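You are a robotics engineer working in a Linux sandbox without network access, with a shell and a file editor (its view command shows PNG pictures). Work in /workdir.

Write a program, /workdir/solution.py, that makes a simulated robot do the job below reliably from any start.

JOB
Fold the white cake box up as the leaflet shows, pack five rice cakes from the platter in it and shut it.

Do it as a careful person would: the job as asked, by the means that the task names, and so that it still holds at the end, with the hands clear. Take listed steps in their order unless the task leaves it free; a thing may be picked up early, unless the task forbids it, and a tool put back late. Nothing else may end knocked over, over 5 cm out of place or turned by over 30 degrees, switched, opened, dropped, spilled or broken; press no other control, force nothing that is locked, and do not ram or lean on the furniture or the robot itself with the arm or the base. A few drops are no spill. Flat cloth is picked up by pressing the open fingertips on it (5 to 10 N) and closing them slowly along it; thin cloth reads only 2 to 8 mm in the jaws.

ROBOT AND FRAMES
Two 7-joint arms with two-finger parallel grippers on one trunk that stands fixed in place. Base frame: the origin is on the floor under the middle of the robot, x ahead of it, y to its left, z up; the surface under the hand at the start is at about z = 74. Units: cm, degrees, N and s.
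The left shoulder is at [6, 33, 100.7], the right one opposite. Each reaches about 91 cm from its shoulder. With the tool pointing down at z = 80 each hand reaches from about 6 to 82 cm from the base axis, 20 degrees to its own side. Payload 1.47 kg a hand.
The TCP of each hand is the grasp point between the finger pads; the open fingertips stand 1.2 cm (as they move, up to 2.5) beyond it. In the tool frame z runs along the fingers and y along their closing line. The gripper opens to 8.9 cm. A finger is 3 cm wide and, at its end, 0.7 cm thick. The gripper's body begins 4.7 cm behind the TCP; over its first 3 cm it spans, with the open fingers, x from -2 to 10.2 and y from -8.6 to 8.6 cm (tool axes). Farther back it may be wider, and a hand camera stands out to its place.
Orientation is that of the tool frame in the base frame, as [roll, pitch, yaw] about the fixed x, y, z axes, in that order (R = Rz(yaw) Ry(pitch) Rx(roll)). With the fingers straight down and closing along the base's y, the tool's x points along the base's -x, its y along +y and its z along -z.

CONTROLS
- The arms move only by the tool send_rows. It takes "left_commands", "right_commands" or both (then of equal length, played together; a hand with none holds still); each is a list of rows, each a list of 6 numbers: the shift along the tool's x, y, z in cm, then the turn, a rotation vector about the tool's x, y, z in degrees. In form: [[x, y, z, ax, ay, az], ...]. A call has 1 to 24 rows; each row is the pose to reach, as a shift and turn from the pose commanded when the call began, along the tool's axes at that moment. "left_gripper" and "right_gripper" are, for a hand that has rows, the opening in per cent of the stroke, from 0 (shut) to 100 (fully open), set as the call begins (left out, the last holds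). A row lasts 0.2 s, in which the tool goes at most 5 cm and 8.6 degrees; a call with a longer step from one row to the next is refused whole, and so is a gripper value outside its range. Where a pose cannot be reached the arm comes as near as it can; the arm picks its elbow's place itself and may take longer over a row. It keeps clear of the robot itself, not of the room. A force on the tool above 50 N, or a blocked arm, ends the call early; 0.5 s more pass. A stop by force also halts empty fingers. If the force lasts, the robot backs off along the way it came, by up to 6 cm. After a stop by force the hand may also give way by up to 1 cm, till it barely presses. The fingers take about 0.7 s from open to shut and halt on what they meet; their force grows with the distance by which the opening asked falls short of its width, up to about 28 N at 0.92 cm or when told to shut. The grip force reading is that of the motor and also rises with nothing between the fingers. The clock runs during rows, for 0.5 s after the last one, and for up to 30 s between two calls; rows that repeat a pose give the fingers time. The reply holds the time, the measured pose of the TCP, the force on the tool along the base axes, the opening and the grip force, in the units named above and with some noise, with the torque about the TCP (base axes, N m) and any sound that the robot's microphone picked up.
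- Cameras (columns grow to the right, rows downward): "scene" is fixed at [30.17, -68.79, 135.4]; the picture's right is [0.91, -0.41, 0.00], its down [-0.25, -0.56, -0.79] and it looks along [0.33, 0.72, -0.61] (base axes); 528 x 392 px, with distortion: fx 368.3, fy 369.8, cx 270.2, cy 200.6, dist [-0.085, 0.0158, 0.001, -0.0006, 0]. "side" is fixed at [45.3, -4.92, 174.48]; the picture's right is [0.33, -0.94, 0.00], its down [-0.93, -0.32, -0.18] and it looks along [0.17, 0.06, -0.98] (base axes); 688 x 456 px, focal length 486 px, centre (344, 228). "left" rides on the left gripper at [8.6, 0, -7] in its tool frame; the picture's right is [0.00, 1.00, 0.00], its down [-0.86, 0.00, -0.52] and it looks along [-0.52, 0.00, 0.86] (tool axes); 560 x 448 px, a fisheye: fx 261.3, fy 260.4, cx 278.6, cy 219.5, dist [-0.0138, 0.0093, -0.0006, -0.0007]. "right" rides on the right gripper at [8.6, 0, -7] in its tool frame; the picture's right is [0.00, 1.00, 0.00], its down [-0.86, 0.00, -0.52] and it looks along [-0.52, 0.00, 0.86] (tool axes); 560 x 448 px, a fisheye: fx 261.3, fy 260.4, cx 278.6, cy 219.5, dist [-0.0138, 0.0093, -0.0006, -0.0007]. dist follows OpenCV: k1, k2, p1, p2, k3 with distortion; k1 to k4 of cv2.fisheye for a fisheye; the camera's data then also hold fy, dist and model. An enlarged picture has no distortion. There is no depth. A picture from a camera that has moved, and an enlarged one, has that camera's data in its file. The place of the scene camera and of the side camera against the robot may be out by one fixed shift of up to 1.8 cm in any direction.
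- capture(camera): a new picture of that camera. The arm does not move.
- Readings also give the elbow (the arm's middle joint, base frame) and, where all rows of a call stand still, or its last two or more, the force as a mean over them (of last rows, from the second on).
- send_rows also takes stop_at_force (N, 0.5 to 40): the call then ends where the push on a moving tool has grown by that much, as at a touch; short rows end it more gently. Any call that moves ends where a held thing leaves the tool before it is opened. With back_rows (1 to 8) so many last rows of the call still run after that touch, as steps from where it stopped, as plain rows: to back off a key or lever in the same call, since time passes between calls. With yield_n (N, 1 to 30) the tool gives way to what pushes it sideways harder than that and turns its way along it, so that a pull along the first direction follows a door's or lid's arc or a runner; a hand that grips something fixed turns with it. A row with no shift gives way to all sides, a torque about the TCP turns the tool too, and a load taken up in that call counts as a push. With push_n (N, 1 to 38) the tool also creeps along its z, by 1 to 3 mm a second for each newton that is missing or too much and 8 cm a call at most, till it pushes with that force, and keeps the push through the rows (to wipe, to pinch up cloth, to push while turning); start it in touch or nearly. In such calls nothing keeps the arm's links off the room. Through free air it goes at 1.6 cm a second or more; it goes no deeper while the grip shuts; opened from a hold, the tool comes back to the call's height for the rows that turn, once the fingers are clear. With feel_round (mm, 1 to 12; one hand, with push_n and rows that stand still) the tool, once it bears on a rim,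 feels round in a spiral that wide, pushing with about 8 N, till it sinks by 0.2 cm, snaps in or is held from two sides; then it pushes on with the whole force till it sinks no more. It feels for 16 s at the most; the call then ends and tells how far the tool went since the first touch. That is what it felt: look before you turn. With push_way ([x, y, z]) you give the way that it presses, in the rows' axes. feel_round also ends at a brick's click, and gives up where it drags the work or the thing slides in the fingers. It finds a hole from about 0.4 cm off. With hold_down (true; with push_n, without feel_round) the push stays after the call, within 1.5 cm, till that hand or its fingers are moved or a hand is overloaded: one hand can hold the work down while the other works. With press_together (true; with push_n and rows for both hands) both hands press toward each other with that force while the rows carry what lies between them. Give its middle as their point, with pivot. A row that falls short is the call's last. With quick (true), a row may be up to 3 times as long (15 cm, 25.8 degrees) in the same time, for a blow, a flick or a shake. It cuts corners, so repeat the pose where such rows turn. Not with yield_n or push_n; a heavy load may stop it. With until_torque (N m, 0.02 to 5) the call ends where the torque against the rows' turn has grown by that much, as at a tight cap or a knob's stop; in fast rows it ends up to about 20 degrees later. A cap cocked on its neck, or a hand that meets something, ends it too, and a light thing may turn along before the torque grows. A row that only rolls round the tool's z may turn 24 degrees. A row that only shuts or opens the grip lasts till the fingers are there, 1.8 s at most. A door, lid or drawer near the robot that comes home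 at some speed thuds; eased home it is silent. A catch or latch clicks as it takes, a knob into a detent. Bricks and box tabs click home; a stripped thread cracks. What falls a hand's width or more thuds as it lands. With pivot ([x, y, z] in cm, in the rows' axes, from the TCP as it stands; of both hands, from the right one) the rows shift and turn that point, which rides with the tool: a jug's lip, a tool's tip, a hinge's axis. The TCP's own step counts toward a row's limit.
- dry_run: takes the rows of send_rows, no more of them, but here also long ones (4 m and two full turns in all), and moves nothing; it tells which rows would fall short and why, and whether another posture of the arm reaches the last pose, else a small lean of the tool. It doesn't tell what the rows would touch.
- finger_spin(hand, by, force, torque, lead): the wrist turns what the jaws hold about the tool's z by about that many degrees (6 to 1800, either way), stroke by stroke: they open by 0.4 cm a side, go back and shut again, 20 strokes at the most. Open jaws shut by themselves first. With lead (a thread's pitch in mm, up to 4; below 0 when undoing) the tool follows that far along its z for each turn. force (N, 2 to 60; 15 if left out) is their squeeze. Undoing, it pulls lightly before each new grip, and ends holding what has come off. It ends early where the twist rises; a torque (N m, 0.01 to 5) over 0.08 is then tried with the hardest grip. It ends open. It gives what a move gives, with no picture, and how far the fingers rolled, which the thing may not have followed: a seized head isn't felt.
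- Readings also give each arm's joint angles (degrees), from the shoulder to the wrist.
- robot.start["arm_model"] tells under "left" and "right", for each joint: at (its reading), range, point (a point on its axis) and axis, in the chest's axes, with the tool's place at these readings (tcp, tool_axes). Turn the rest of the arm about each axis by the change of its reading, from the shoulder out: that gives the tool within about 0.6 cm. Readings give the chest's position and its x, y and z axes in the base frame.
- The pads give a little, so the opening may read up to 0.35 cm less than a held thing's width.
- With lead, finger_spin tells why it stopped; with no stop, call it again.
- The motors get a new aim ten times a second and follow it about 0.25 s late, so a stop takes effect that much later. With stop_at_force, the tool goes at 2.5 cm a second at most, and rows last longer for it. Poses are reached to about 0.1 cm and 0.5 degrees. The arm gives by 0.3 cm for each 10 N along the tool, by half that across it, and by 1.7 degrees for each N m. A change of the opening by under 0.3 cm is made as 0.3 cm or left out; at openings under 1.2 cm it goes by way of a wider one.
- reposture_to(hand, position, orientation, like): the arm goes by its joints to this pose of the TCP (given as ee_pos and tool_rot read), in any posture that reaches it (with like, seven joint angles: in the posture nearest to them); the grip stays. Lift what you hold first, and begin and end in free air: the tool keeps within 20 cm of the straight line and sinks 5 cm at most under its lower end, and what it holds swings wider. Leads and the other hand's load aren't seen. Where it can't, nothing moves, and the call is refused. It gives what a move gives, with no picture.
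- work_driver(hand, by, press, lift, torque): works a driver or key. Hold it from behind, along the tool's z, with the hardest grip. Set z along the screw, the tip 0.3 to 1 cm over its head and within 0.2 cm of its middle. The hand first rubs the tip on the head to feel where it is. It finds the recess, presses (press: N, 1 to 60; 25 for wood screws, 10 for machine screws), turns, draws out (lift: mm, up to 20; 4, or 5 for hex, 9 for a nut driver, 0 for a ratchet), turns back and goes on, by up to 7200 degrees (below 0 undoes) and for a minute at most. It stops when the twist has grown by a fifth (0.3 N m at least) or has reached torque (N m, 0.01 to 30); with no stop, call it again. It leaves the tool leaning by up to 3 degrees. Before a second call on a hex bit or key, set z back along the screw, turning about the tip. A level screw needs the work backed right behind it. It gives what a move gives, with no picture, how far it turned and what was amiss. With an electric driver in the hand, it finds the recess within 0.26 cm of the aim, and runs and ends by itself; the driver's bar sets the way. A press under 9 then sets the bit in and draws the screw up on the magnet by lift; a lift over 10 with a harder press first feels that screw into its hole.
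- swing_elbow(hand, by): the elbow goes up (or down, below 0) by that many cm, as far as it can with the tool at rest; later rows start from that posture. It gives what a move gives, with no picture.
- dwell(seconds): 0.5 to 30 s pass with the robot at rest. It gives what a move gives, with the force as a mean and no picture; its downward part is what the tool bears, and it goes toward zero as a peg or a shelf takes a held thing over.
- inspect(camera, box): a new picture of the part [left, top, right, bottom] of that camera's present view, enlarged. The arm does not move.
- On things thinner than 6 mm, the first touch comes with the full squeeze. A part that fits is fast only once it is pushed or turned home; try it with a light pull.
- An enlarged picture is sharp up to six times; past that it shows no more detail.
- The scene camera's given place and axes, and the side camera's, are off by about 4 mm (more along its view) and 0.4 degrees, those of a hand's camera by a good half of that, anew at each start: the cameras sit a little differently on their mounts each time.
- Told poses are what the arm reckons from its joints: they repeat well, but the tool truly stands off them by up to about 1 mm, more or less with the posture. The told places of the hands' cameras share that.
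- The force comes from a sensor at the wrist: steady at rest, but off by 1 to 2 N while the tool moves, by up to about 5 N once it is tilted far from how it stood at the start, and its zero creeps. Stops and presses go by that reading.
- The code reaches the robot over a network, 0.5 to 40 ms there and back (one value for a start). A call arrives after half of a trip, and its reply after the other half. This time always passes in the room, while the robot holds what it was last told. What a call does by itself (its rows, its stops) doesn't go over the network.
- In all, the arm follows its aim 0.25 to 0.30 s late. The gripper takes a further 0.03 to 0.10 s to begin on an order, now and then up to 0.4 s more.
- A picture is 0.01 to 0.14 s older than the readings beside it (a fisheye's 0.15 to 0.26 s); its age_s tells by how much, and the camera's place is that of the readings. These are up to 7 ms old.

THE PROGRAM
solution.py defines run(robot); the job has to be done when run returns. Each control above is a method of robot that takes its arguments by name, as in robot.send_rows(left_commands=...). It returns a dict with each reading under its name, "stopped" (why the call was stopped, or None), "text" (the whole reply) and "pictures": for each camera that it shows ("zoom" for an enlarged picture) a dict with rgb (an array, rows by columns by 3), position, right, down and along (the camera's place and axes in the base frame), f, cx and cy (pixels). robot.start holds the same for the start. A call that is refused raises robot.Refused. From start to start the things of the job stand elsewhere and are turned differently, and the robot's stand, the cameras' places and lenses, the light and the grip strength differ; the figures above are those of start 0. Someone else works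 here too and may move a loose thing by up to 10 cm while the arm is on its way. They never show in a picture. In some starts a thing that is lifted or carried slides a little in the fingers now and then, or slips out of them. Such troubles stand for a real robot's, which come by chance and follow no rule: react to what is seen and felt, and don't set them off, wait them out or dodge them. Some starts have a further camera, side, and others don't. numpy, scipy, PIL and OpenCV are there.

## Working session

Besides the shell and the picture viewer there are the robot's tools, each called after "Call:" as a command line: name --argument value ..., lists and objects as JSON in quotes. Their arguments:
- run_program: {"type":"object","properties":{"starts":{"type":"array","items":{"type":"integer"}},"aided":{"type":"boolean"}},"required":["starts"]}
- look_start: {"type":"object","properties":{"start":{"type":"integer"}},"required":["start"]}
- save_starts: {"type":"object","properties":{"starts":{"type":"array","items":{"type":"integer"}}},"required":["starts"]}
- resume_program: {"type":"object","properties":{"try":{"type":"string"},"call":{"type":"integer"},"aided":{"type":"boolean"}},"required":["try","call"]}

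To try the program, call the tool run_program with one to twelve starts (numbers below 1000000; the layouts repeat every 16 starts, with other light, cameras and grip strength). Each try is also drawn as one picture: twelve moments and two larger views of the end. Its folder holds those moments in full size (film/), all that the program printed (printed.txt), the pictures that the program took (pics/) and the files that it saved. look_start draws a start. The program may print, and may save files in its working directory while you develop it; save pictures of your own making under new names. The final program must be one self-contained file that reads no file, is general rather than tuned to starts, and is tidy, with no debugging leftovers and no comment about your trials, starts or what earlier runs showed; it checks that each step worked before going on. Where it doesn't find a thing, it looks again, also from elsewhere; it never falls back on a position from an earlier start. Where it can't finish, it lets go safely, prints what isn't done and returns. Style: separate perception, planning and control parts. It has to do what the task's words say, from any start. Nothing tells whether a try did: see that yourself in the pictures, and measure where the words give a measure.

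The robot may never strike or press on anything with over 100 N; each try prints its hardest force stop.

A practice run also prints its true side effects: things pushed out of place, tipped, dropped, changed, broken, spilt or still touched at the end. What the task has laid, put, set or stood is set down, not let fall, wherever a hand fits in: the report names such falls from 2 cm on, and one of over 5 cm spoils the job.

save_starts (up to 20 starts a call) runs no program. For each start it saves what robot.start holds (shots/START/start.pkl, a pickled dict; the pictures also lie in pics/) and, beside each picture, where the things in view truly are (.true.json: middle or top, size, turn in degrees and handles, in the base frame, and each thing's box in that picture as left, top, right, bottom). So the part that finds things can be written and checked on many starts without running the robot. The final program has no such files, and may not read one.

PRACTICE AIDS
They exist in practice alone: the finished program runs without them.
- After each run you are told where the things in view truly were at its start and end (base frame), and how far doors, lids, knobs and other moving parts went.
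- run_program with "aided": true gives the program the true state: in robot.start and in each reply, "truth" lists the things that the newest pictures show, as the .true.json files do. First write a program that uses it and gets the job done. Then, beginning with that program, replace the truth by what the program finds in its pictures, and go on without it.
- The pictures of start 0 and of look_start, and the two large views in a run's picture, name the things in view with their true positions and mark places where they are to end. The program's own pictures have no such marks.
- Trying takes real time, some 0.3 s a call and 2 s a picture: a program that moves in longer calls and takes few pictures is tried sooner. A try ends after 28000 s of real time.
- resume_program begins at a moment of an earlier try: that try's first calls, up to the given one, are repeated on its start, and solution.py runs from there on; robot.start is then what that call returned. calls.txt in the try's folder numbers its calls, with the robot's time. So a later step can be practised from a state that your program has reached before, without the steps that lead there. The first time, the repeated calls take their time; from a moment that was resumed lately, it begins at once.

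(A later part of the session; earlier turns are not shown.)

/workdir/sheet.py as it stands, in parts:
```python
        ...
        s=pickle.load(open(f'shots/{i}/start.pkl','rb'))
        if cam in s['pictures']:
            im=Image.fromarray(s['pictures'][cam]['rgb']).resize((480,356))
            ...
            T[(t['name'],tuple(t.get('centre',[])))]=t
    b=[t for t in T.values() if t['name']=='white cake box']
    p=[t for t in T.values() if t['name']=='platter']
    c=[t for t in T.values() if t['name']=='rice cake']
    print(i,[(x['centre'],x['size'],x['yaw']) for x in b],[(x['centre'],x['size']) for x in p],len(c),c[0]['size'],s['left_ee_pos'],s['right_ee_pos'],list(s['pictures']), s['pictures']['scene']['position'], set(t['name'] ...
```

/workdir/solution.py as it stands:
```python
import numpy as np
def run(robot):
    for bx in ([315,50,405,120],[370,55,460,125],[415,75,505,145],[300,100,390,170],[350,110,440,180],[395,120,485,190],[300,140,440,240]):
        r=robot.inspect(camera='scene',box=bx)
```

View /workdir/pics/leaf.png

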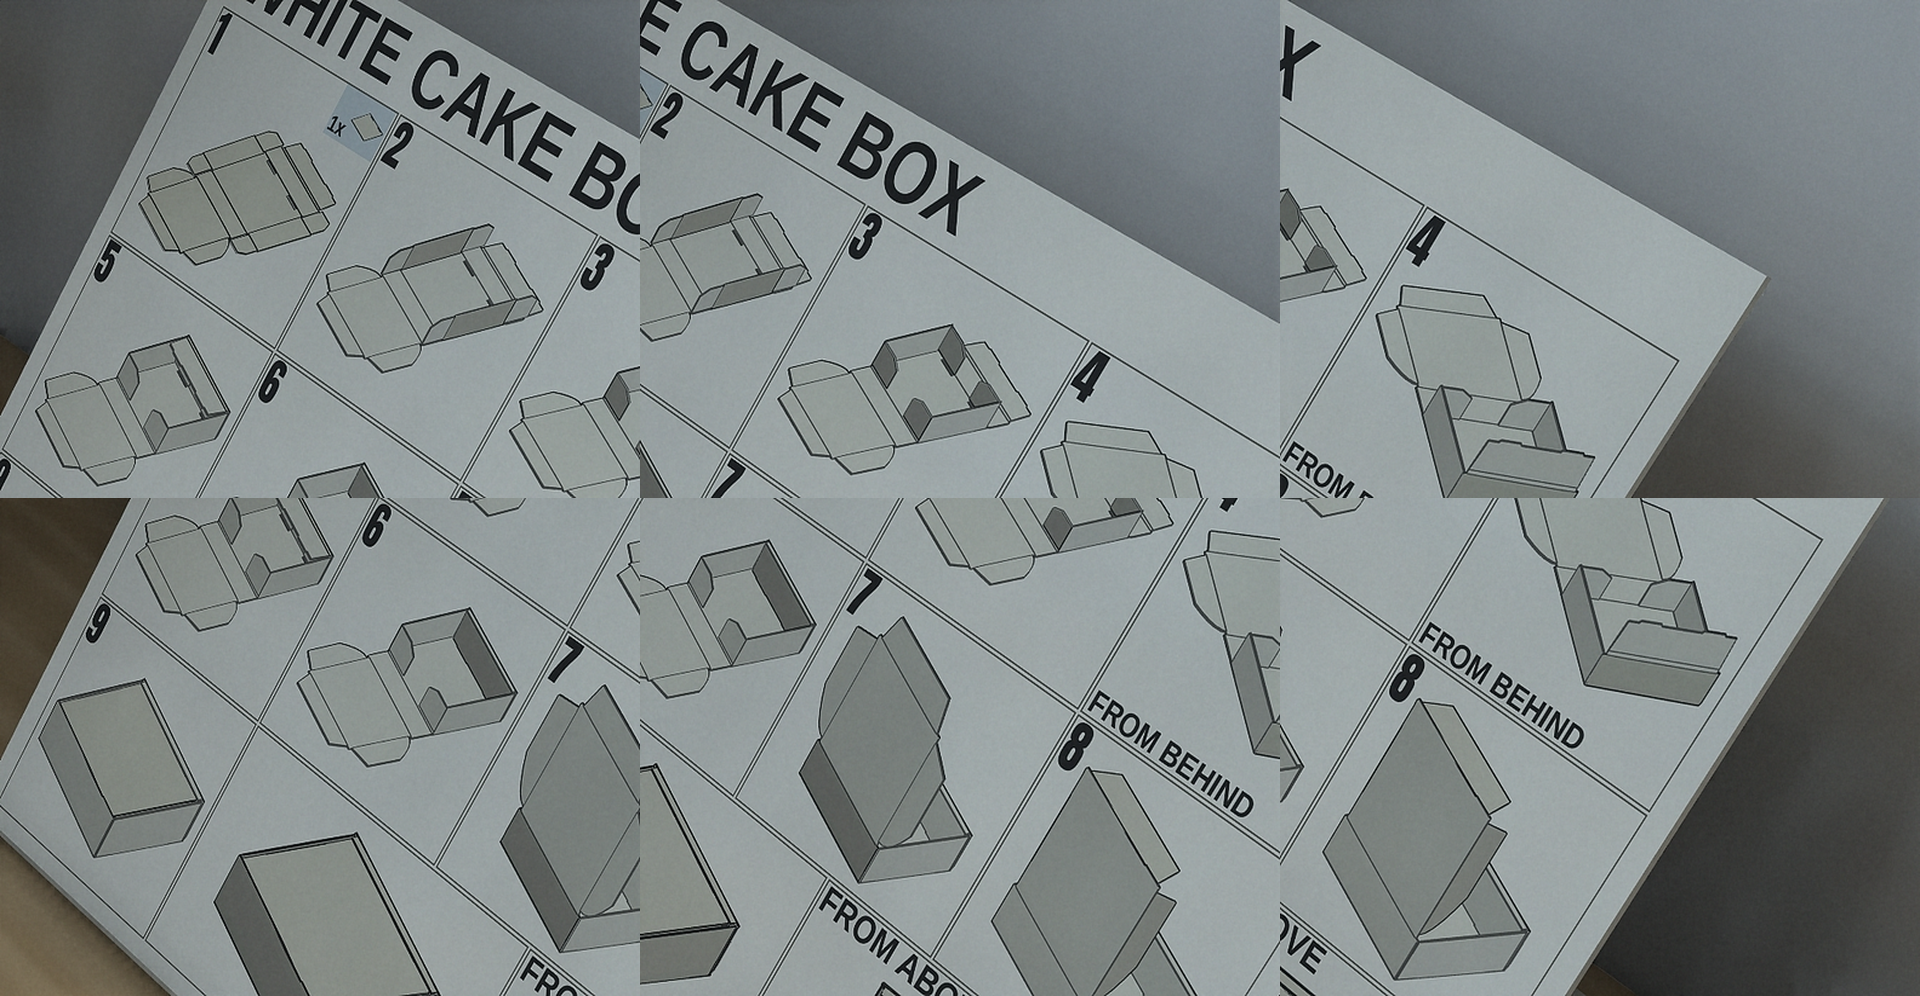

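```bash
mkdir -p /workdir/dev && cd /workdir && cat > dev/lib.py <<'E'
import numpy as np, cv2, time
from scipy.spatial.transform import Rotation as Rot
from PIL import Image
A=lambda *a: np.array(a,float)
def rot(axis,deg):
    axis=np.asarray(axis,float); return Rot.from_rotvec(axis/np.linalg.norm(axis)*np.radians(deg)).as_matrix()
X,Y,Z=np.eye(3)
def frame(z,x):
    z=np.asarray(z,float);z=z/np.linalg.norm(z);x=np.asarray(x,float);x=x-z*(x@z);x/=np.linalg.norm(x)
    return np.column_stack([x,np.cross(z,x),z])
TIP=lambda w: 2.5-1.3*(w/8.9)**2
class Bot:
    def __init__(s,robot):
        s.r=robot; s.s=robot.start; s.cmd={}; s.T={}
        for h in('left','right'): s.sync(h)
        s.note(s.s); s.n=0
    def note(s,r):
        for t in r.get('truth',[]) or []:
            s.T[t['name'].replace('white cake box','').strip() or 'box']=t
    def pose(s,h): return np.array(s.s[h+'_ee_pos'],float),Rot.from_euler('xyz',s.s[h+'_tool_rot'],degrees=True).as_matrix()
    def sync(s,h): s.cmd[h]=s.pose(h)
    def F(s,h): return np.array(s.s[h+'_wrist_force'])
    def dense(s,h,way,step,turn):
        p,R=s.cmd[h]; out=[]
        for p1,R1 in way:
            w=Rot.from_matrix(R.T@R1).as_rotvec()
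            n=max(1,int(np.ceil(max(np.linalg.norm(p1-p)/step,np.degrees(np.linalg.norm(w))/turn)-1e-6)))
            out+=[(p+(p1-p)*(i+1)/n,R@Rot.from_rotvec(w*(i+1)/n).as_matrix()) for i in range(n)]
            p,R=p1,R1
        return out
    def go(s,step=3,turn=7,grip=None,**kw):
        ways={h:s.dense(h,kw.pop(h),step,turn) for h in('left','right') if h in kw}
        n=max(len(w) for w in ways.values())
        for h,w in ways.items(): w+= [w[-1]]*(n-len(w))
        for k in range(0,n,24):
            a=dict(kw)
            for h,w in ways.items():
                p,R=s.cmd[h]
                a[h+'_commands']=[[float(v) for v in np.r_[R.T@(q-p),Rot.from_matrix(R.T@Q).as_rotvec(degrees=True)]] for q,Q in w[k:k+24]]
                s.cmd[h]=w[k:k+24][-1]
                if grip and h in grip and k==0: a[h+'_gripper']=float(np.clip(grip[h]/8.9*100,0,100))
            s.s=s.r.send_rows(**a); s.n+=1; s.note(s.s)
            ex=[l for l in s.s['text'].split('\n') if not any(l.startswith(x) for x in('clock','left_','right_','chest','truth')) and 'joints allow' not in l]
            if ex: print('  !',' | '.join(ex)[:300])
            if s.s['stopped'] or 'push_n' in kw or 'yield_n' in kw or any('out of reach' in l for l in ex):
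                for h in ways: s.sync(h)
                if s.s['stopped']: return False
        return True
    def grip(s,h,w): s.go(grip={h:w},**{h:[s.cmd[h]]})
    def pic(s,cam='scene',box=None):
        r=s.r.inspect(camera=cam,box=[int(v) for v in box]) if box is not None else s.r.capture(camera=cam)
        s.note(r); s.n+=1
        return list(r['pictures'].values())[0]
    def boxframe(s):
        b=s.T['box']; s.o=A(b['centre'][0],b['centre'][1],74.0); s.B=rot(Z,b['yaw'])
    def W(s,p,R): return s.o+s.B@np.asarray(p,float), s.B@R
    def tip(s,p,R,w=0,dy=0,dx=0):
        return s.W(np.asarray(p,float)-R@A(dx,dy,TIP(w)),R)
    def ang(s,*names):
        return ' '.join(f"{k}={t['now']:.0f}" for k,t in s.T.items() if 'now' in t and (k in names if names else abs(t['now'])>0.6))+' box %s %s tilt %s'%(s.T['box']['centre'],s.T['box']['yaw'],s.T['box']['tilt'])
    def rep(s,h,tag=''):
        p,R=s.pose(h); w=s.s[h+'_gripper_width']
        print(f"[{s.n}] {tag} {h[0]} tcp",np.round(s.B.T@(p-s.o),2),'F',np.round(s.B.T@s.F(h),1),'w',w,s.s[h+'_grasp_force'])
    def shot(s,cam='scene',c=(0,0,3),rad=18):
        P=s.r.start['pictures'].get(cam) if not hasattr(s,'P'+cam) else getattr(s,'P'+cam)
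        if P is None:
            P=s.pic(cam); setattr(s,'P'+cam,P)
        v=s.o+s.B@np.array(c,float)-P['position']; d=v@P['along']
        u=P['cx']+P['f']*(v@P['right'])/d; w=P['cy']+P['f']*(v@P['down'])/d; r=P['f']*rad/d
        H,Wd=P['rgb'].shape[:2]
        return s.pic(cam,[max(0,u-r),max(0,w-r*.75),min(Wd,u+r),min(H,w+r*.75)])
E
cat > dev/mk <<'E'
#!/bin/bash
cd /workdir; cat dev/lib.py "$@" > solution.py
E
chmod +x dev/mk
cat > dev/mont.py <<'E'
import sys,glob,numpy as np
from PIL import Image,ImageDraw
d=sorted(glob.glob('/workdir/runs/*'))[-1] if sys.argv[1]=='last' else glob.glob('/workdir/runs/'+sys.argv[1]+'*')[0]
pat=sys.argv[2] if len(sys.argv)>2 else '*'
cols=int(sys.argv[3]) if len(sys.argv)>3 else 3
w=int(sys.argv[4]) if len(sys.argv)>4 else 480
fs=[f for f in sorted(glob.glob(d+'/pics/'+pat+'.png')) if '/000_' not in f]
if len(sys.argv)>5: fs=eval('fs['+sys.argv[5]+']')
h=w*3//4
M=Image.new('RGB',(cols*w,((len(fs)+cols-1)//cols)*h))
for i,f in enumerate(fs):
    im=Image.open(f).convert('RGB').resize((w,h),Image.LANCZOS); ImageDraw.Draw(im).text((3,3),f.split('/')[-1][:-4],fill=(255,0,0)); M.paste(im,(i%cols*w,i//cols*h))
M.save('/workdir/pics/m.png'); print(d,len(fs))
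E
cat > dev/e1.py <<'E'
def run(robot):
    b=Bot(robot); b.boxframe()
    D=frame(-Z,-Y)   # camera toward front
    # fingertip reach at several openings
    for w in (8.9,6,3,0):
        b.go(right=[b.W(A(22,0,4),D)],grip={'right':w})
        b.go(right=[b.W(A(22,0,0),D)],step=.3,stop_at_force=3)
        b.rep('right','touch w=%g'%w)
        if w in(8.9,0): b.shot(c=(22,0,8),rad=16)
    b.go(left=[b.tip(A(-4,0,8),D)],grip={'left':0})
    b.go(left=[b.tip(A(-4,0,1),D)])
    b.go(left=[b.tip(A(-4,0,-.5),D)],step=.3,stop_at_force=4); b.rep('left','hold')
    z0=b.pose('right')[0][2]-74
    print('z0',z0)
    P=lambda x,z:b.W(A(x,0,z0+z),D)
    b.go(right=[P(22,.1),P(15,.1)]); b.rep('right')
    b.go(right=[P(13.5,.1)],step=.2,stop_at_force=2); b.rep('right','edge'); b.pic('scene'); print(b.ang())
    x=(b.B.T@(b.pose('right')[0]-b.o))[0]
    for z in (.3,.6,1,1.5,2):
        b.go(right=[P(x-4.8+np.sqrt(4.8**2-z*z)-.05,z)],step=.2); b.rep('right'); print(b.ang())
    b.shot(c=(8,0,3),rad=16);print(b.ang())
E
dev/mk dev/e1.py
```

```text
(no output)
```

Call:
run_program --starts '[2]' --aided true

```text
start 2: the program ran to its end; ended at 31 s after 22 calls; force stops 0; side effects: cake box is still touched; picture: runs/005_start2/film.png
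truly, at the start (base frame, cm): white cake box middle [42.6, 0.2, 74.1], turned -85.0 degrees; rice cake middle [50.0, 35.7, 76.1], turned 47.0 degrees; white cake box inside top [42.7, 0.2, 74.3], turned -85.0 degrees; rice cake middle [42.2, 33.6, 76.1], turned 114.0 degrees; rice cake middle [54.5, 29.0, 76.1], turned -20.0 degrees; rice cake middle [41.8, 25.5, 76.1], turned -179.0 degrees; rice cake middle [49.4, 22.6, 76.1], turned -112.0 degrees; white cake box back wall middle [53.1, 1.1, 74.1], turned to 0.0 degrees (shut 90.0, open 0.0); white cake box right side middle [43.5, -10.9, 74.1], turned to -0.0 degrees (shut 90.0, open 0.0); white cake box right back ear middle [54.0, -9.9, 74.1], turned to 0.0 degrees (shut 90.0, open 0.0); white cake box left side middle [41.6, 11.2, 74.1], turned to -0.0 degrees (shut 90.0, open 0.0); white cake box front wall middle [32.0, -0.8, 74.1], turned to -0.0 degrees (shut 90.0, open 0.0); white cake box left back ear middle [52.1, 12.1, 74.1], turned to 0.0 degrees (shut 90.0, open 0.0); white cake box wall top middle [29.3, -1.0, 74.1], turned to -0.0 degrees (shut 90.0, open 0.0); white cake box right front ear middle [32.8, -11.8, 74.1], turned to -0.0 degrees (shut 90.0, open 0.0); white cake box lid middle [63.1, 2.0, 74.1], turned to 0.0 degrees (shut 90.0, open 0.0)
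truly, at the end (base frame, cm): white cake box middle [42.6, 0.3, 74.2], turned -85.0 degrees; rice cake middle [50.0, 35.7, 76.1], turned 47.0 degrees; white cake box inside top [42.8, 0.3, 74.3], turned -85.0 degrees; rice cake middle [42.2, 33.6, 76.1], turned 114.0 degrees; rice cake middle [54.5, 29.0, 76.1], turned -20.0 degrees; rice cake middle [41.8, 25.5, 76.1], turned -179.0 degrees; rice cake middle [49.4, 22.6, 76.1], turned -112.0 degrees; white cake box right side middle [43.5, -10.7, 74.2], turned to -0.0 degrees (shut 90.0, open 0.0); white cake box left side middle [41.6, 11.3, 74.2], turned to 0.0 degrees (shut 90.0, open 0.0); white cake box back wall middle [53.1, 1.2, 74.2], turned to -0.0 degrees (shut 90.0, open 0.0); white cake box front wall middle [32.0, -0.6, 74.2], turned to 0.0 degrees (shut 90.0, open 0.0); white cake box right back ear middle [54.0, -9.8, 74.2], turned to 0.1 degrees (shut 90.0, open 0.0); white cake box right front ear middle [32.8, -11.6, 74.2], turned to 0.1 degrees (shut 90.0, open 0.0); white cake box left back ear middle [52.1, 12.2, 74.2], turned to 0.0 degrees (shut 90.0, open 0.0); white cake box left front ear middle [30.9, 10.4, 74.2], turned to 0.0 degrees (shut 90.0, open 0.0); white cake box wall top middle [29.3, -0.8, 74.2], turned to -0.0 degrees (shut 90.0, open 0.0)
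truly, parts that move: white cake box back wall turns from 90 (shut) to 0 (open) degrees: 0 at the start, 0 to 0 on the way, -0 at the end; white cake box right side turns from 90 (shut) to 0 (open) degrees: -0 at the start, -0.1 to -0 on the way, -0 at the end; white cake box right back ear turns from 90 (shut) to 0 (open) degrees: 0 at the start, 0 to 0.1 on the way, 0.1 at the end; white cake box left side turns from 90 (shut) to 0 (open) degrees: -0 at the start, -0 to -0 on the way, 0 at the end; white cake box front wall turns from 90 (shut) to 0 (open) degrees: -0 at the start, -0 to -0 on the way, 0 at the end; white cake box left back ear turns from 90 (shut) to 0 (open) degrees: 0 at the start, 0 to 0 on the way, 0 at the end; white cake box wall top turns from 90 (shut) to 0 (open) degrees: -0 at the start, -0 to -0 on the way, -0 at the end; white cake box right front ear turns from 90 (shut) to 0 (open) degrees: -0 at the start, -0 to 0.1 on the way, 0.1 at the end
  ! stopped in row 11 (right hand): the force on the tool changed by as much as was asked; the commanded pose now lies on the row's line, as far along as the tool got
[2] touch w=8.9 r tcp [22.   -0.05  1.27] F [ 0.3 -0.2  0.8] w 8.88 0.0
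  ! stopped in row 8 (right hand): the force on the tool changed by as much as was asked; the commanded pose now lies on the row's line, as far along as the tool got
[5] touch w=6 r tcp [22.06  0.03  2.13] F [ 0.1 -0.3  0.9] w 6.0 0.2
  ! stopped in row 7 (right hand): the force on the tool changed by as much as was asked; the commanded pose now lies on the row's line, as far along as the tool got
[7] touch w=3 r tcp [ 2.192e+01 -2.000e-02  2.500e+00] F [ 0.4 -0.2  0.9] w 3.0 0.1
  ! stopped in row 8 (right hand): the force on the tool changed by as much as was asked; the commanded pose now lies on the row's line, as far along as the tool got
[9] touch w=0 r tcp [2.204e+01 2.000e-02 2.430e+00] F [ 0.1 -0.5  1.3] w 0.0 22.6
  ! stopped in row 5 (left hand): the force on the tool changed by as much as was asked; the commanded pose now lies on the row's line, as far along as the tool got
[13] hold l tcp [-3.93  0.03  2.73] F [0.  0.  0.2] w 0.0 22.3
z0 2.430000000000007
[14]  r tcp [14.96  0.02  2.59] F [-0.4  0.2  0. ] w 0.0 22.6
  ! stopped in row 8 (right hand): the force on the tool changed by as much as was asked; the commanded pose now lies on the row's line, as far along as the tool got
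[15] edge r tcp [13.86  0.09  2.68] F [-1.6 -0.2  2.5] w 0.0 22.9
 box [42.6, 0.2, 74.2] -85.0 tilt 0
[17]  r tcp [13.94 -0.14  2.55] F [ 0.4 -0.   0.4] w 0.0 22.2
 box [42.6, 0.3, 74.2] -85.0 tilt 0
[18]  r tcp [13.9  -0.1   2.94] F [-0.1 -0.2  0. ] w 0.0 22.4
 box [42.6, 0.3, 74.2] -85.0 tilt 0
[19]  r tcp [13.83 -0.09  3.31] F [-0.  -0.2  0.1] w 0.0 22.3
 box [42.6, 0.3, 74.2] -85.0 tilt 0
[20]  r tcp [13.65 -0.07  3.87] F [-0.1  0.   0.3] w 0.0 22.5
 box [42.6, 0.3, 74.2] -85.0 tilt 0
[21]  r tcp [13.48 -0.14  4.27] F [-0.1  0.   0.1] w 0.0 22.4
 box [42.6, 0.3, 74.2] -85.0 tilt 0
 box [42.6, 0.3, 74.2] -85.0 tilt 0
```

```bash
cd /workdir && python3 dev/mont.py last '*zoom' 3 520
```

```text
/workdir/runs/005_start2 3
```

View /workdir/pics/m.png

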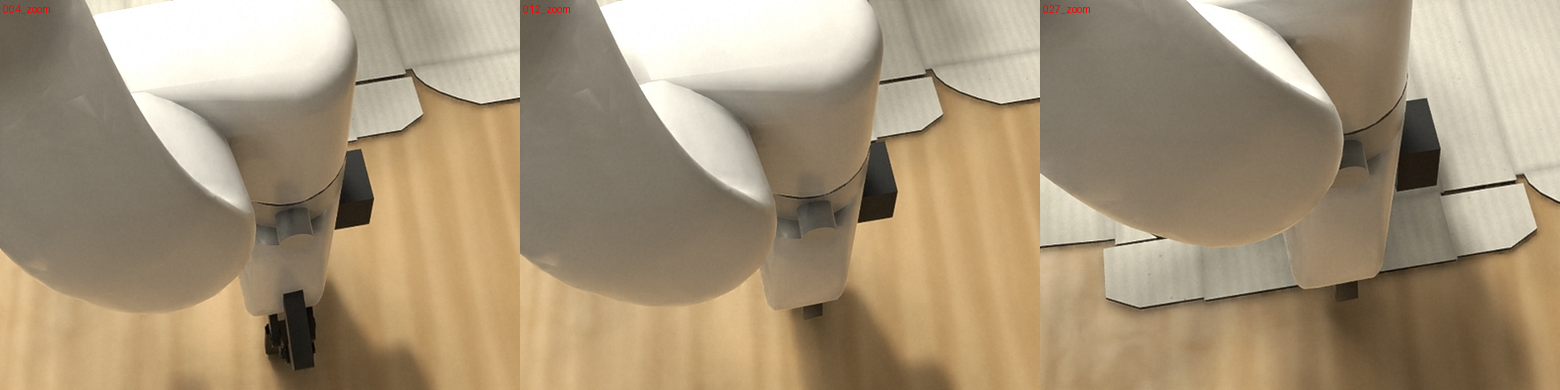

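```bash
cd /workdir && sed -i 's/^TIP=.*/TIP=lambda w: float(np.interp(w,[0,1.5,3,4.5,6,7.5,8.9],[2.43,2.52,2.5,2.37,2.13,1.77,1.27]))/' dev/lib.py && sed -i "s/if ex: print('  !',' | '.join(ex)\[:300\])/if ex: print('  !',' | '.join(ex).replace('the force on the tool changed by as much as was asked; the commanded pose now lies on the row\\\\'s line, as far along as the tool got','touch')[:300])/" dev/lib.py && sed -i '1a np.set_printoptions(suppress=True,linewidth=200)' dev/lib.py && cat > dev/e2.py <<'E'
def run(robot):
    b=Bot(robot); b.boxframe()
    P=robot.start['pictures']['side']; c=P['position']; 
    b.go(left=[(A(35,50,101),b.cmd['left'][1])])
    b.o=A(0,0,0);b.B=np.eye(3)
    p=A(c[0],c[1]+6,108)
    for nm,R in (('xup',frame(Y,Z)),('yup',frame(Y,-X))):
        r=robot.reposture_to(hand='right',position=list(p),orientation=list(Rot.from_matrix(R).as_euler('xyz',degrees=True))); b.s=r; b.sync('right')
        for w in ((8.9,4,0) if nm=='xup' else (0,)):
            b.grip('right',w)
            b.rep('right',nm)
            np.save(f'pose_{nm}_{w}.npy',np.c_[b.pose('right')[1],b.pose('right')[0]])
            b.shot('side',c=p-A(0,9,0),rad=22)
            b.shot('side',c=p-A(0,2,0),rad=9)
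E
dev/mk dev/e2.py
```

```text
(no output)
```

Call:
run_program --starts '[0]' --aided true

```text
start 0: the program ran to its end; ended at 15 s after 15 calls; force stops 0; side effects: window handle2 is still touched; picture: runs/006_start0/film.png
truly, at the start (base frame, cm): white cake box middle [65.1, -12.0, 74.1], turned 126.0 degrees; rice cake middle [62.5, 15.6, 76.1], turned -145.0 degrees; white cake box inside top [64.9, -12.1, 74.3], turned 126.0 degrees; rice cake middle [70.6, 16.1, 76.1], turned -78.0 degrees; rice cake middle [59.5, 23.1, 76.1], turned 148.0 degrees; rice cake middle [72.6, 24.0, 76.1], turned -11.0 degrees; rice cake middle [65.8, 28.3, 76.1], turned 56.0 degrees; white cake box right back ear middle [50.0, -9.3, 74.1], turned to 0.0 degrees (shut 90.0, open 0.0); white cake box right lid wing middle [42.2, -16.2, 74.1], turned to 0.0 degrees (shut 90.0, open 0.0); white cake box back wall middle [56.5, -18.2, 74.1], turned to -0.0 degrees (shut 90.0, open 0.0); white cake box right side middle [58.6, -3.1, 74.1], turned to -0.0 degrees (shut 90.0, open 0.0); white cake box lid middle [48.3, -24.1, 74.1], turned to 0.0 degrees (shut 90.0, open 0.0); platter middle [66.2, 21.4, 74.5], turned -32.0 degrees; white cake box lid flap middle [40.6, -29.8, 74.1], turned to 0.0 degrees (shut 90.0, open 0.0); white cake box left back ear middle [63.0, -27.1, 74.1], turned to 0.0 degrees (shut 90.0, open 0.0); white cake box right front ear middle [67.3, 3.2, 74.1], turned to -0.0 degrees (shut 90.0, open 0.0)
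truly, at the end (base frame, cm): white cake box middle [65.1, -12.0, 74.1], turned 126.0 degrees; rice cake middle [62.5, 15.6, 76.1], turned -145.0 degrees; white cake box inside top [64.9, -12.1, 74.3], turned 126.0 degrees; rice cake middle [70.6, 16.1, 76.1], turned -78.0 degrees; rice cake middle [59.5, 23.1, 76.1], turned 148.0 degrees; rice cake middle [72.6, 24.0, 76.1], turned -11.0 degrees; rice cake middle [65.8, 28.3, 76.1], turned 56.0 degrees; white cake box right back ear middle [50.0, -9.3, 74.1], turned to 0.0 degrees (shut 90.0, open 0.0); white cake box right side middle [58.6, -3.1, 74.1], turned to -0.0 degrees (shut 90.0, open 0.0); white cake box right lid wing middle [42.2, -16.2, 74.1], turned to 0.0 degrees (shut 90.0, open 0.0); platter middle [66.2, 21.4, 74.5], turned -32.0 degrees; white cake box right front ear middle [67.3, 3.2, 74.1], turned to -0.0 degrees (shut 90.0, open 0.0); white cake box back wall middle [56.5, -18.2, 74.1], turned to -0.0 degrees (shut 90.0, open 0.0); white cake box lid middle [48.3, -24.1, 74.1], turned to 0.0 degrees (shut 90.0, open 0.0); white cake box front wall middle [73.6, -5.8, 74.1], turned to -0.0 degrees (shut 90.0, open 0.0)
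truly, parts that move: white cake box right back ear turns from 90 (shut) to 0 (open) degrees: 0 at the start, 0 to 0 on the way, 0 at the end; white cake box right lid wing turns from 90 (shut) to 0 (open) degrees: 0 at the start, 0 to 0 on the way, 0 at the end; white cake box back wall turns from 90 (shut) to 0 (open) degrees: -0 at the start, -0 to -0 on the way, -0 at the end; white cake box right side turns from 90 (shut) to 0 (open) degrees: -0 at the start, -0 to -0 on the way, -0 at the end; white cake box lid turns from 90 (shut) to 0 (open) degrees: 0 at the start, 0 to 0 on the way, 0 at the end; white cake box lid flap turns from 90 (shut) to 0 (open) degrees: 0 at the start, 0 to 0 on the way, 0 at the end; white cake box left back ear turns from 90 (shut) to 0 (open) degrees: 0 at the start, 0 to 0 on the way, 0 at the end; white cake box right front ear turns from 90 (shut) to 0 (open) degrees: -0 at the start, -0 to -0 on the way, -0 at the end
  ! the left forearm leant on something, up to 52 N | hardest press of base, trunk or arm so far: 50 N | stops so far: 1 | stopped in row 5 (left hand): the arm was blocked (forearm on something outside); the commanded pose is now the measured one
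<frozen runpy>:88: UserWarning: Gimbal lock detected. Setting third angle to zero since it is not possible to uniquely determine all angles.
  ! the left forearm leant on something, up to 29 N | hardest press of base, trunk or arm so far: 50 N | stops so far: 1
[2] xup r tcp [ 45.31   1.06 107.99] F [0.1 0.1 0.4] w 8.87 0.2
  ! the left forearm leant on something, up to 29 N | hardest press of base, trunk or arm so far: 50 N | stops so far: 1
[5] xup r tcp [ 45.32   1.06 108.02] F [0.  0.1 0.4] w 4.01 0.0
  ! the left forearm leant on something, up to 29 N | hardest press of base, trunk or arm so far: 50 N | stops so far: 1
[8] xup r tcp [ 45.24   1.09 107.96] F [0.  0.2 0.6] w 0.0 22.6
  ! the left forearm leant on something, up to 28 N | hardest press of base, trunk or arm so far: 50 N | stops so far: 1
[11] yup r tcp [ 45.31   1.13 107.92] F [-0.4  0.2  0.7] w 0.0 22.6
```

```bash
cd /workdir && cat > dev/grid.py <<'E'
import glob,json,numpy as np,cv2
d=sorted(glob.glob('/workdir/runs/*'))[-1]
fs=sorted(glob.glob(d+'/pics/*zoom.png'))
names=['xup_8.9','xup_4','xup_0','yup_0']
out=[]
for k,(i,nm,ax,lo,hi,zl,zh,S) in enumerate([(0,0,1,-12,12,-20,4,26),(4,2,1,-12,12,-20,4,26),(6,3,0,-10,14,-20,4,26),(1,0,1,-1,9,-6.5,3.5,62.4),(5,2,1,-5,5,-6.5,3.5,62.4),(7,3,0,-5,5,-6.5,3.5,62.4)]):
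    im=cv2.imread(fs[i]);c=json.load(open(fs[i][:-3]+'json'));T=np.load(glob.glob(d+'/**/pose_'+names[nm]+'.npy',recursive=True)[0])
    u,v=np.meshgrid(np.arange(624)/S+lo,np.arange(624)/S+zl)
    P=T[:,3]+u[...,None]*T[:,ax]+v[...,None]*T[:,2]-np.array(c['position'])
    dd=P@np.array(c['along'])
    o=cv2.remap(im,(c['cx']+c['f']*(P@np.array(c['right']))/dd).astype('f4'),(c['cy']+c['f']*(P@np.array(c['down']))/dd).astype('f4'),cv2.INTER_CUBIC)
    o=(255*(o/255.)**.6).astype('u1')
    st=2 if S<30 else 1
    for g in range(-30,30,st):
        x=int((g-lo)*S);y=int((g-zl)*S)
        for t in range(0,624,6): 
            if 0<=x<624:o[t,x]=(0,0,255)
            if 0<=y<624:o[y,t]=(0,0,255)
        cv2.putText(o,str(g),(x,12),0,.4,(0,0,255));cv2.putText(o,str(g),(0,y),0,.4,(0,0,255))
    out.append(o)
cv2.imwrite('/workdir/pics/m.png',np.vstack([np.hstack(out[:3]),np.hstack(out[3:])]))
E
python3 dev/grid.py
```

```text
(no output)
```

View /workdir/pics/m.png

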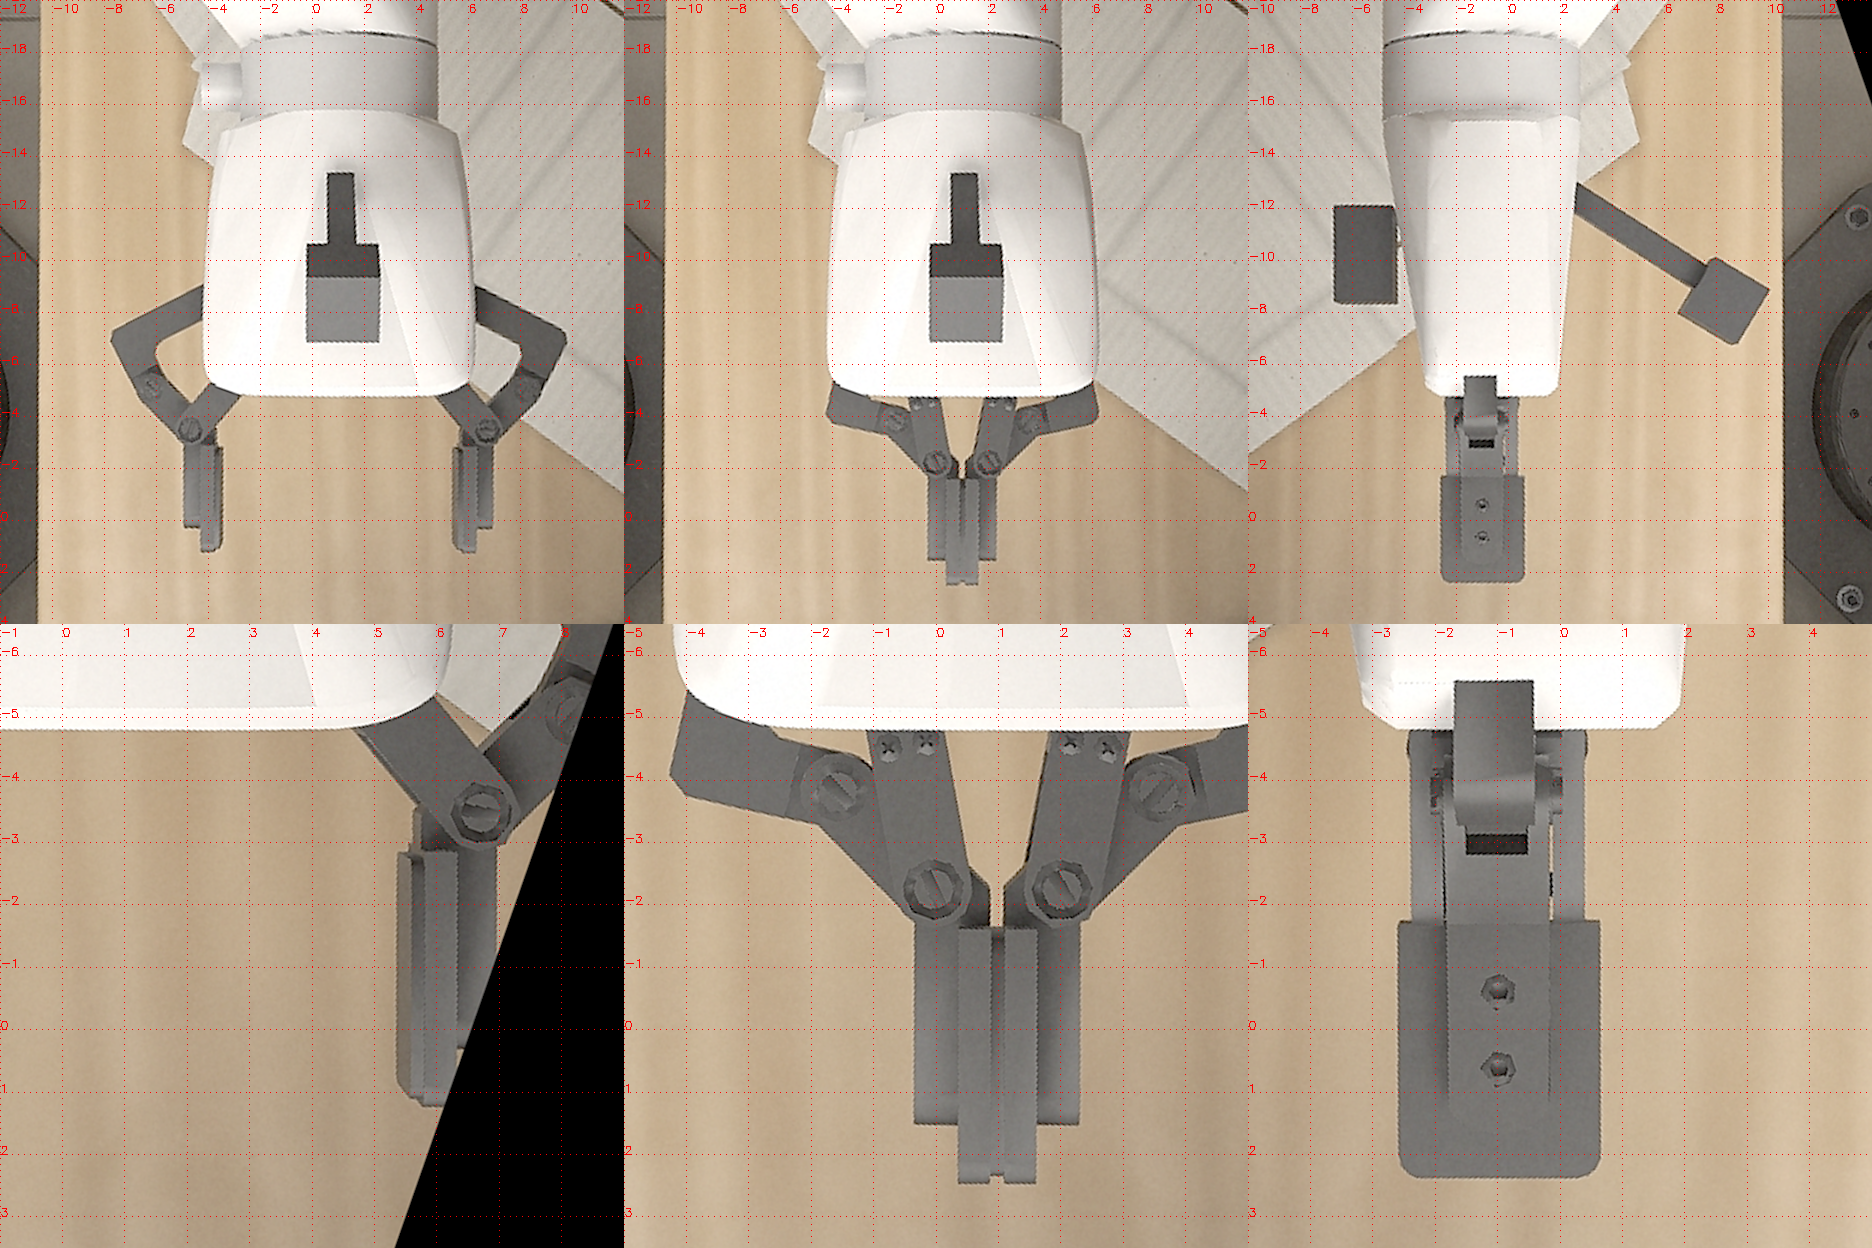

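```bash
cd /workdir && cat > dev/e1.py <<'E'
def run(robot):
    b=Bot(robot); b.boxframe()
    D=frame(-Z,-Y)   # camera toward front
    b.go(left=[b.tip(A(-4,0,12),D)],right=[b.tip(A(15,0,10),D)],grip={'left':0,'right':0})
    b.go(left=[b.tip(A(-4,0,1),D)],right=[b.tip(A(15,0,1),D)])
    b.go(left=[b.tip(A(-4,0,-.2),D)],step=.3); b.rep('left','hold')
    P=lambda x,z:b.tip(A(x,0,z),D,dy=0)
    b.go(right=[P(15,.05)],step=.3); b.rep('right')
    b.go(right=[P(13.5,.05)],step=.1,stop_at_force=2); b.rep('right','edge'); 
    x=(b.B.T@(b.pose('right')[0]-b.o))[0]-.2
    b.go(right=[P(x,.05)],step=.1); b.rep('right','edge'); 
    for z in (.3,.6,1,1.5,2):
        b.go(right=[P(x-4.8+np.sqrt(4.8**2-z*z),z)],step=.2); b.rep('right'); b.rep('left'); print(b.ang())
    b.pic('right');print(b.ang())
E
dev/mk dev/e1.py
```

```text
(no output)
```

Call:
run_program --starts '[2]' --aided true

```text
start 2: the program ran to its end; ended at 16 s after 12 calls; force stops 0; side effects: cake box is still touched; picture: runs/007_start2/film.png
truly, at the start (base frame, cm): white cake box middle [42.6, 0.2, 74.1], turned -85.0 degrees; rice cake middle [50.0, 35.7, 76.1], turned 47.0 degrees; white cake box inside top [42.7, 0.2, 74.3], turned -85.0 degrees; rice cake middle [42.2, 33.6, 76.1], turned 114.0 degrees; rice cake middle [54.5, 29.0, 76.1], turned -20.0 degrees; rice cake middle [41.8, 25.5, 76.1], turned -179.0 degrees; rice cake middle [49.4, 22.6, 76.1], turned -112.0 degrees; white cake box back wall middle [53.1, 1.1, 74.1], turned to 0.0 degrees (shut 90.0, open 0.0); white cake box right side middle [43.5, -10.9, 74.1], turned to -0.0 degrees (shut 90.0, open 0.0); white cake box right back ear middle [54.0, -9.9, 74.1], turned to 0.0 degrees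 (shut 90.0, open 0.0); white cake box left side middle [41.6, 11.2, 74.1], turned to -0.0 degrees (shut 90.0, open 0.0); white cake box front wall middle [32.0, -0.8, 74.1], turned to -0.0 degrees (shut 90.0, open 0.0); white cake box left back ear middle [52.1, 12.1, 74.1], turned to 0.0 degrees (shut 90.0, open 0.0); white cake box wall top middle [29.3, -1.0, 74.1], turned to -0.0 degrees (shut 90.0, open 0.0); white cake box right front ear middle [32.8, -11.8, 74.1], turned to -0.0 degrees (shut 90.0, open 0.0); white cake box lid middle [63.1, 2.0, 74.1], turned to 0.0 degrees (shut 90.0, open 0.0)
truly, at the end (base frame, cm): white cake box middle [42.6, 0.2, 74.1], turned -85.0 degrees; rice cake middle [50.0, 35.7, 76.1], turned 47.0 degrees; white cake box inside top [42.8, 0.2, 74.3], turned -85.0 degrees; rice cake middle [42.2, 33.6, 76.1], turned 114.0 degrees; rice cake middle [54.5, 29.0, 76.1], turned -20.0 degrees; rice cake middle [41.8, 25.5, 76.1], turned -179.0 degrees; rice cake middle [49.4, 22.6, 76.1], turned -112.0 degrees; white cake box right side middle [43.6, -10.9, 74.1], turned to 0.0 degrees (shut 90.0, open 0.0); white cake box left side middle [41.6, 11.2, 74.2], turned to 0.0 degrees (shut 90.0, open 0.0); white cake box back wall middle [53.1, 1.1, 74.2], turned to 0.0 degrees (shut 90.0, open 0.0); white cake box front wall middle [32.0, -0.8, 74.2], turned to 0.0 degrees (shut 90.0, open 0.0); white cake box right back ear middle [54.0, -9.9, 74.2], turned to 0.0 degrees (shut 90.0, open 0.0); white cake box right front ear middle [32.8, -11.8, 74.2], turned to -0.0 degrees (shut 90.0, open 0.0); white cake box left back ear middle [52.1, 12.1, 74.2], turned to 0.0 degrees (shut 90.0, open 0.0); white cake box left front ear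 middle [30.9, 10.2, 74.2], turned to 0.0 degrees (shut 90.0, open 0.0); white cake box wall top middle [29.3, -1.0, 74.2], turned to -0.0 degrees (shut 90.0, open 0.0)
truly, parts that move: white cake box back wall turns from 90 (shut) to 0 (open) degrees: 0 at the start, 0 to 0 on the way, 0 at the end; white cake box right side turns from 90 (shut) to 0 (open) degrees: -0 at the start, -0 to -0 on the way, 0 at the end; white cake box right back ear turns from 90 (shut) to 0 (open) degrees: 0 at the start, 0 to 0 on the way, 0 at the end; white cake box left side turns from 90 (shut) to 0 (open) degrees: -0 at the start, -0 to -0 on the way, 0 at the end; white cake box front wall turns from 90 (shut) to 0 (open) degrees: -0 at the start, -0 to -0 on the way, 0 at the end; white cake box left back ear turns from 90 (shut) to 0 (open) degrees: 0 at the start, 0 to 0 on the way, 0 at the end; white cake box wall top turns from 90 (shut) to 0 (open) degrees: -0 at the start, -0 to -0 on the way, -0 at the end; white cake box right front ear turns from 90 (shut) to 0 (open) degrees: -0 at the start, -0 to -0 on the way, -0 at the end
[3] hold l tcp [-3.95  0.06  2.73] F [-1.6 -3.9  9.8] w 0.0 21.9
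[4]  r tcp [15.02 -0.06  2.51] F [-0.1 -0.1  0.2] w 0.0 22.1
  ! stopped in row 7 (right hand): touch
[5] edge r tcp [14.47 -0.01  2.45] F [-0.1  0.   0.3] w 0.0 23.1
[6] edge r tcp [14.3   0.01  2.52] F [-0.1 -0.1  0. ] w 0.0 22.6
[7]  r tcp [14.31  0.01  2.73] F [-0.2 -0.1  0.1] w 0.0 22.4
[7]  l tcp [-3.95  0.06  2.75] F [-0.2  0.2  0.7] w 0.0 22.0
 box [42.6, 0.2, 74.1] -85.0 tilt 0
[8]  r tcp [14.21  0.04  3.07] F [-0.1 -0.3  0. ] w 0.0 22.9
[8]  l tcp [-3.95  0.06  2.75] F [-0.3  0.2  0.5] w 0.0 21.6
 box [42.6, 0.2, 74.1] -85.0 tilt 0
[9]  r tcp [14.19 -0.01  3.46] F [ 0.1 -0.1  0. ] w 0.0 22.1
[9]  l tcp [-3.95  0.06  2.75] F [0.  0.  0.6] w 0.0 21.8
 box [42.6, 0.2, 74.1] -85.0 tilt 0
[10]  r tcp [13.97 -0.04  3.94] F [-0.2 -0.1  0.1] w 0.0 22.8
[10]  l tcp [-3.95  0.06  2.75] F [ 0.1 -0.3  0.8] w 0.0 21.6
 box [42.6, 0.2, 74.1] -85.0 tilt 0
[11]  r tcp [13.79 -0.06  4.42] F [-0.1 -0.3  0.2] w 0.0 22.5
[11]  l tcp [-3.95  0.06  2.75] F [0.1 0.2 0.6] w 0.0 22.3
 box [42.6, 0.2, 74.1] -85.0 tilt 0
 box [42.6, 0.2, 74.1] -85.0 tilt 0
```

```bash
cd /workdir && cat > dev/e1.py <<'E'
def run(robot):
    b=Bot(robot); b.boxframe()
    D=frame(-Z,-Y)   # camera toward front
    b.go(left=[b.tip(A(-4,0,12),D)],right=[b.tip(A(15,0,10),D)],grip={'left':0,'right':0})
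    b.go(left=[b.tip(A(-4,0,.5),D)],right=[b.tip(A(15,0,1),D)])
    b.go(left=[b.cmd['left']]*6,push_n=15,hold_down=True); b.rep('left','hold')
    P=lambda x,z:b.tip(A(x,0,z),D,dy=0)
    b.go(right=[P(15,.1)],step=.3); b.rep('right')
    for x in (14.2,14.0,13.8,13.6):
        b.go(right=[P(x,.1)],step=.1); b.rep('right','edge'); b.rep('left'); print(b.ang())
    for z in (.3,.6,1,1.5,2):
        b.go(right=[P(x-4.8+np.sqrt(4.8**2-z*z),z)],step=.2); b.rep('right'); print(b.ang())
    b.pic('right');print(b.ang())
E
dev/mk dev/e1.py
```

```text
(no output)
```

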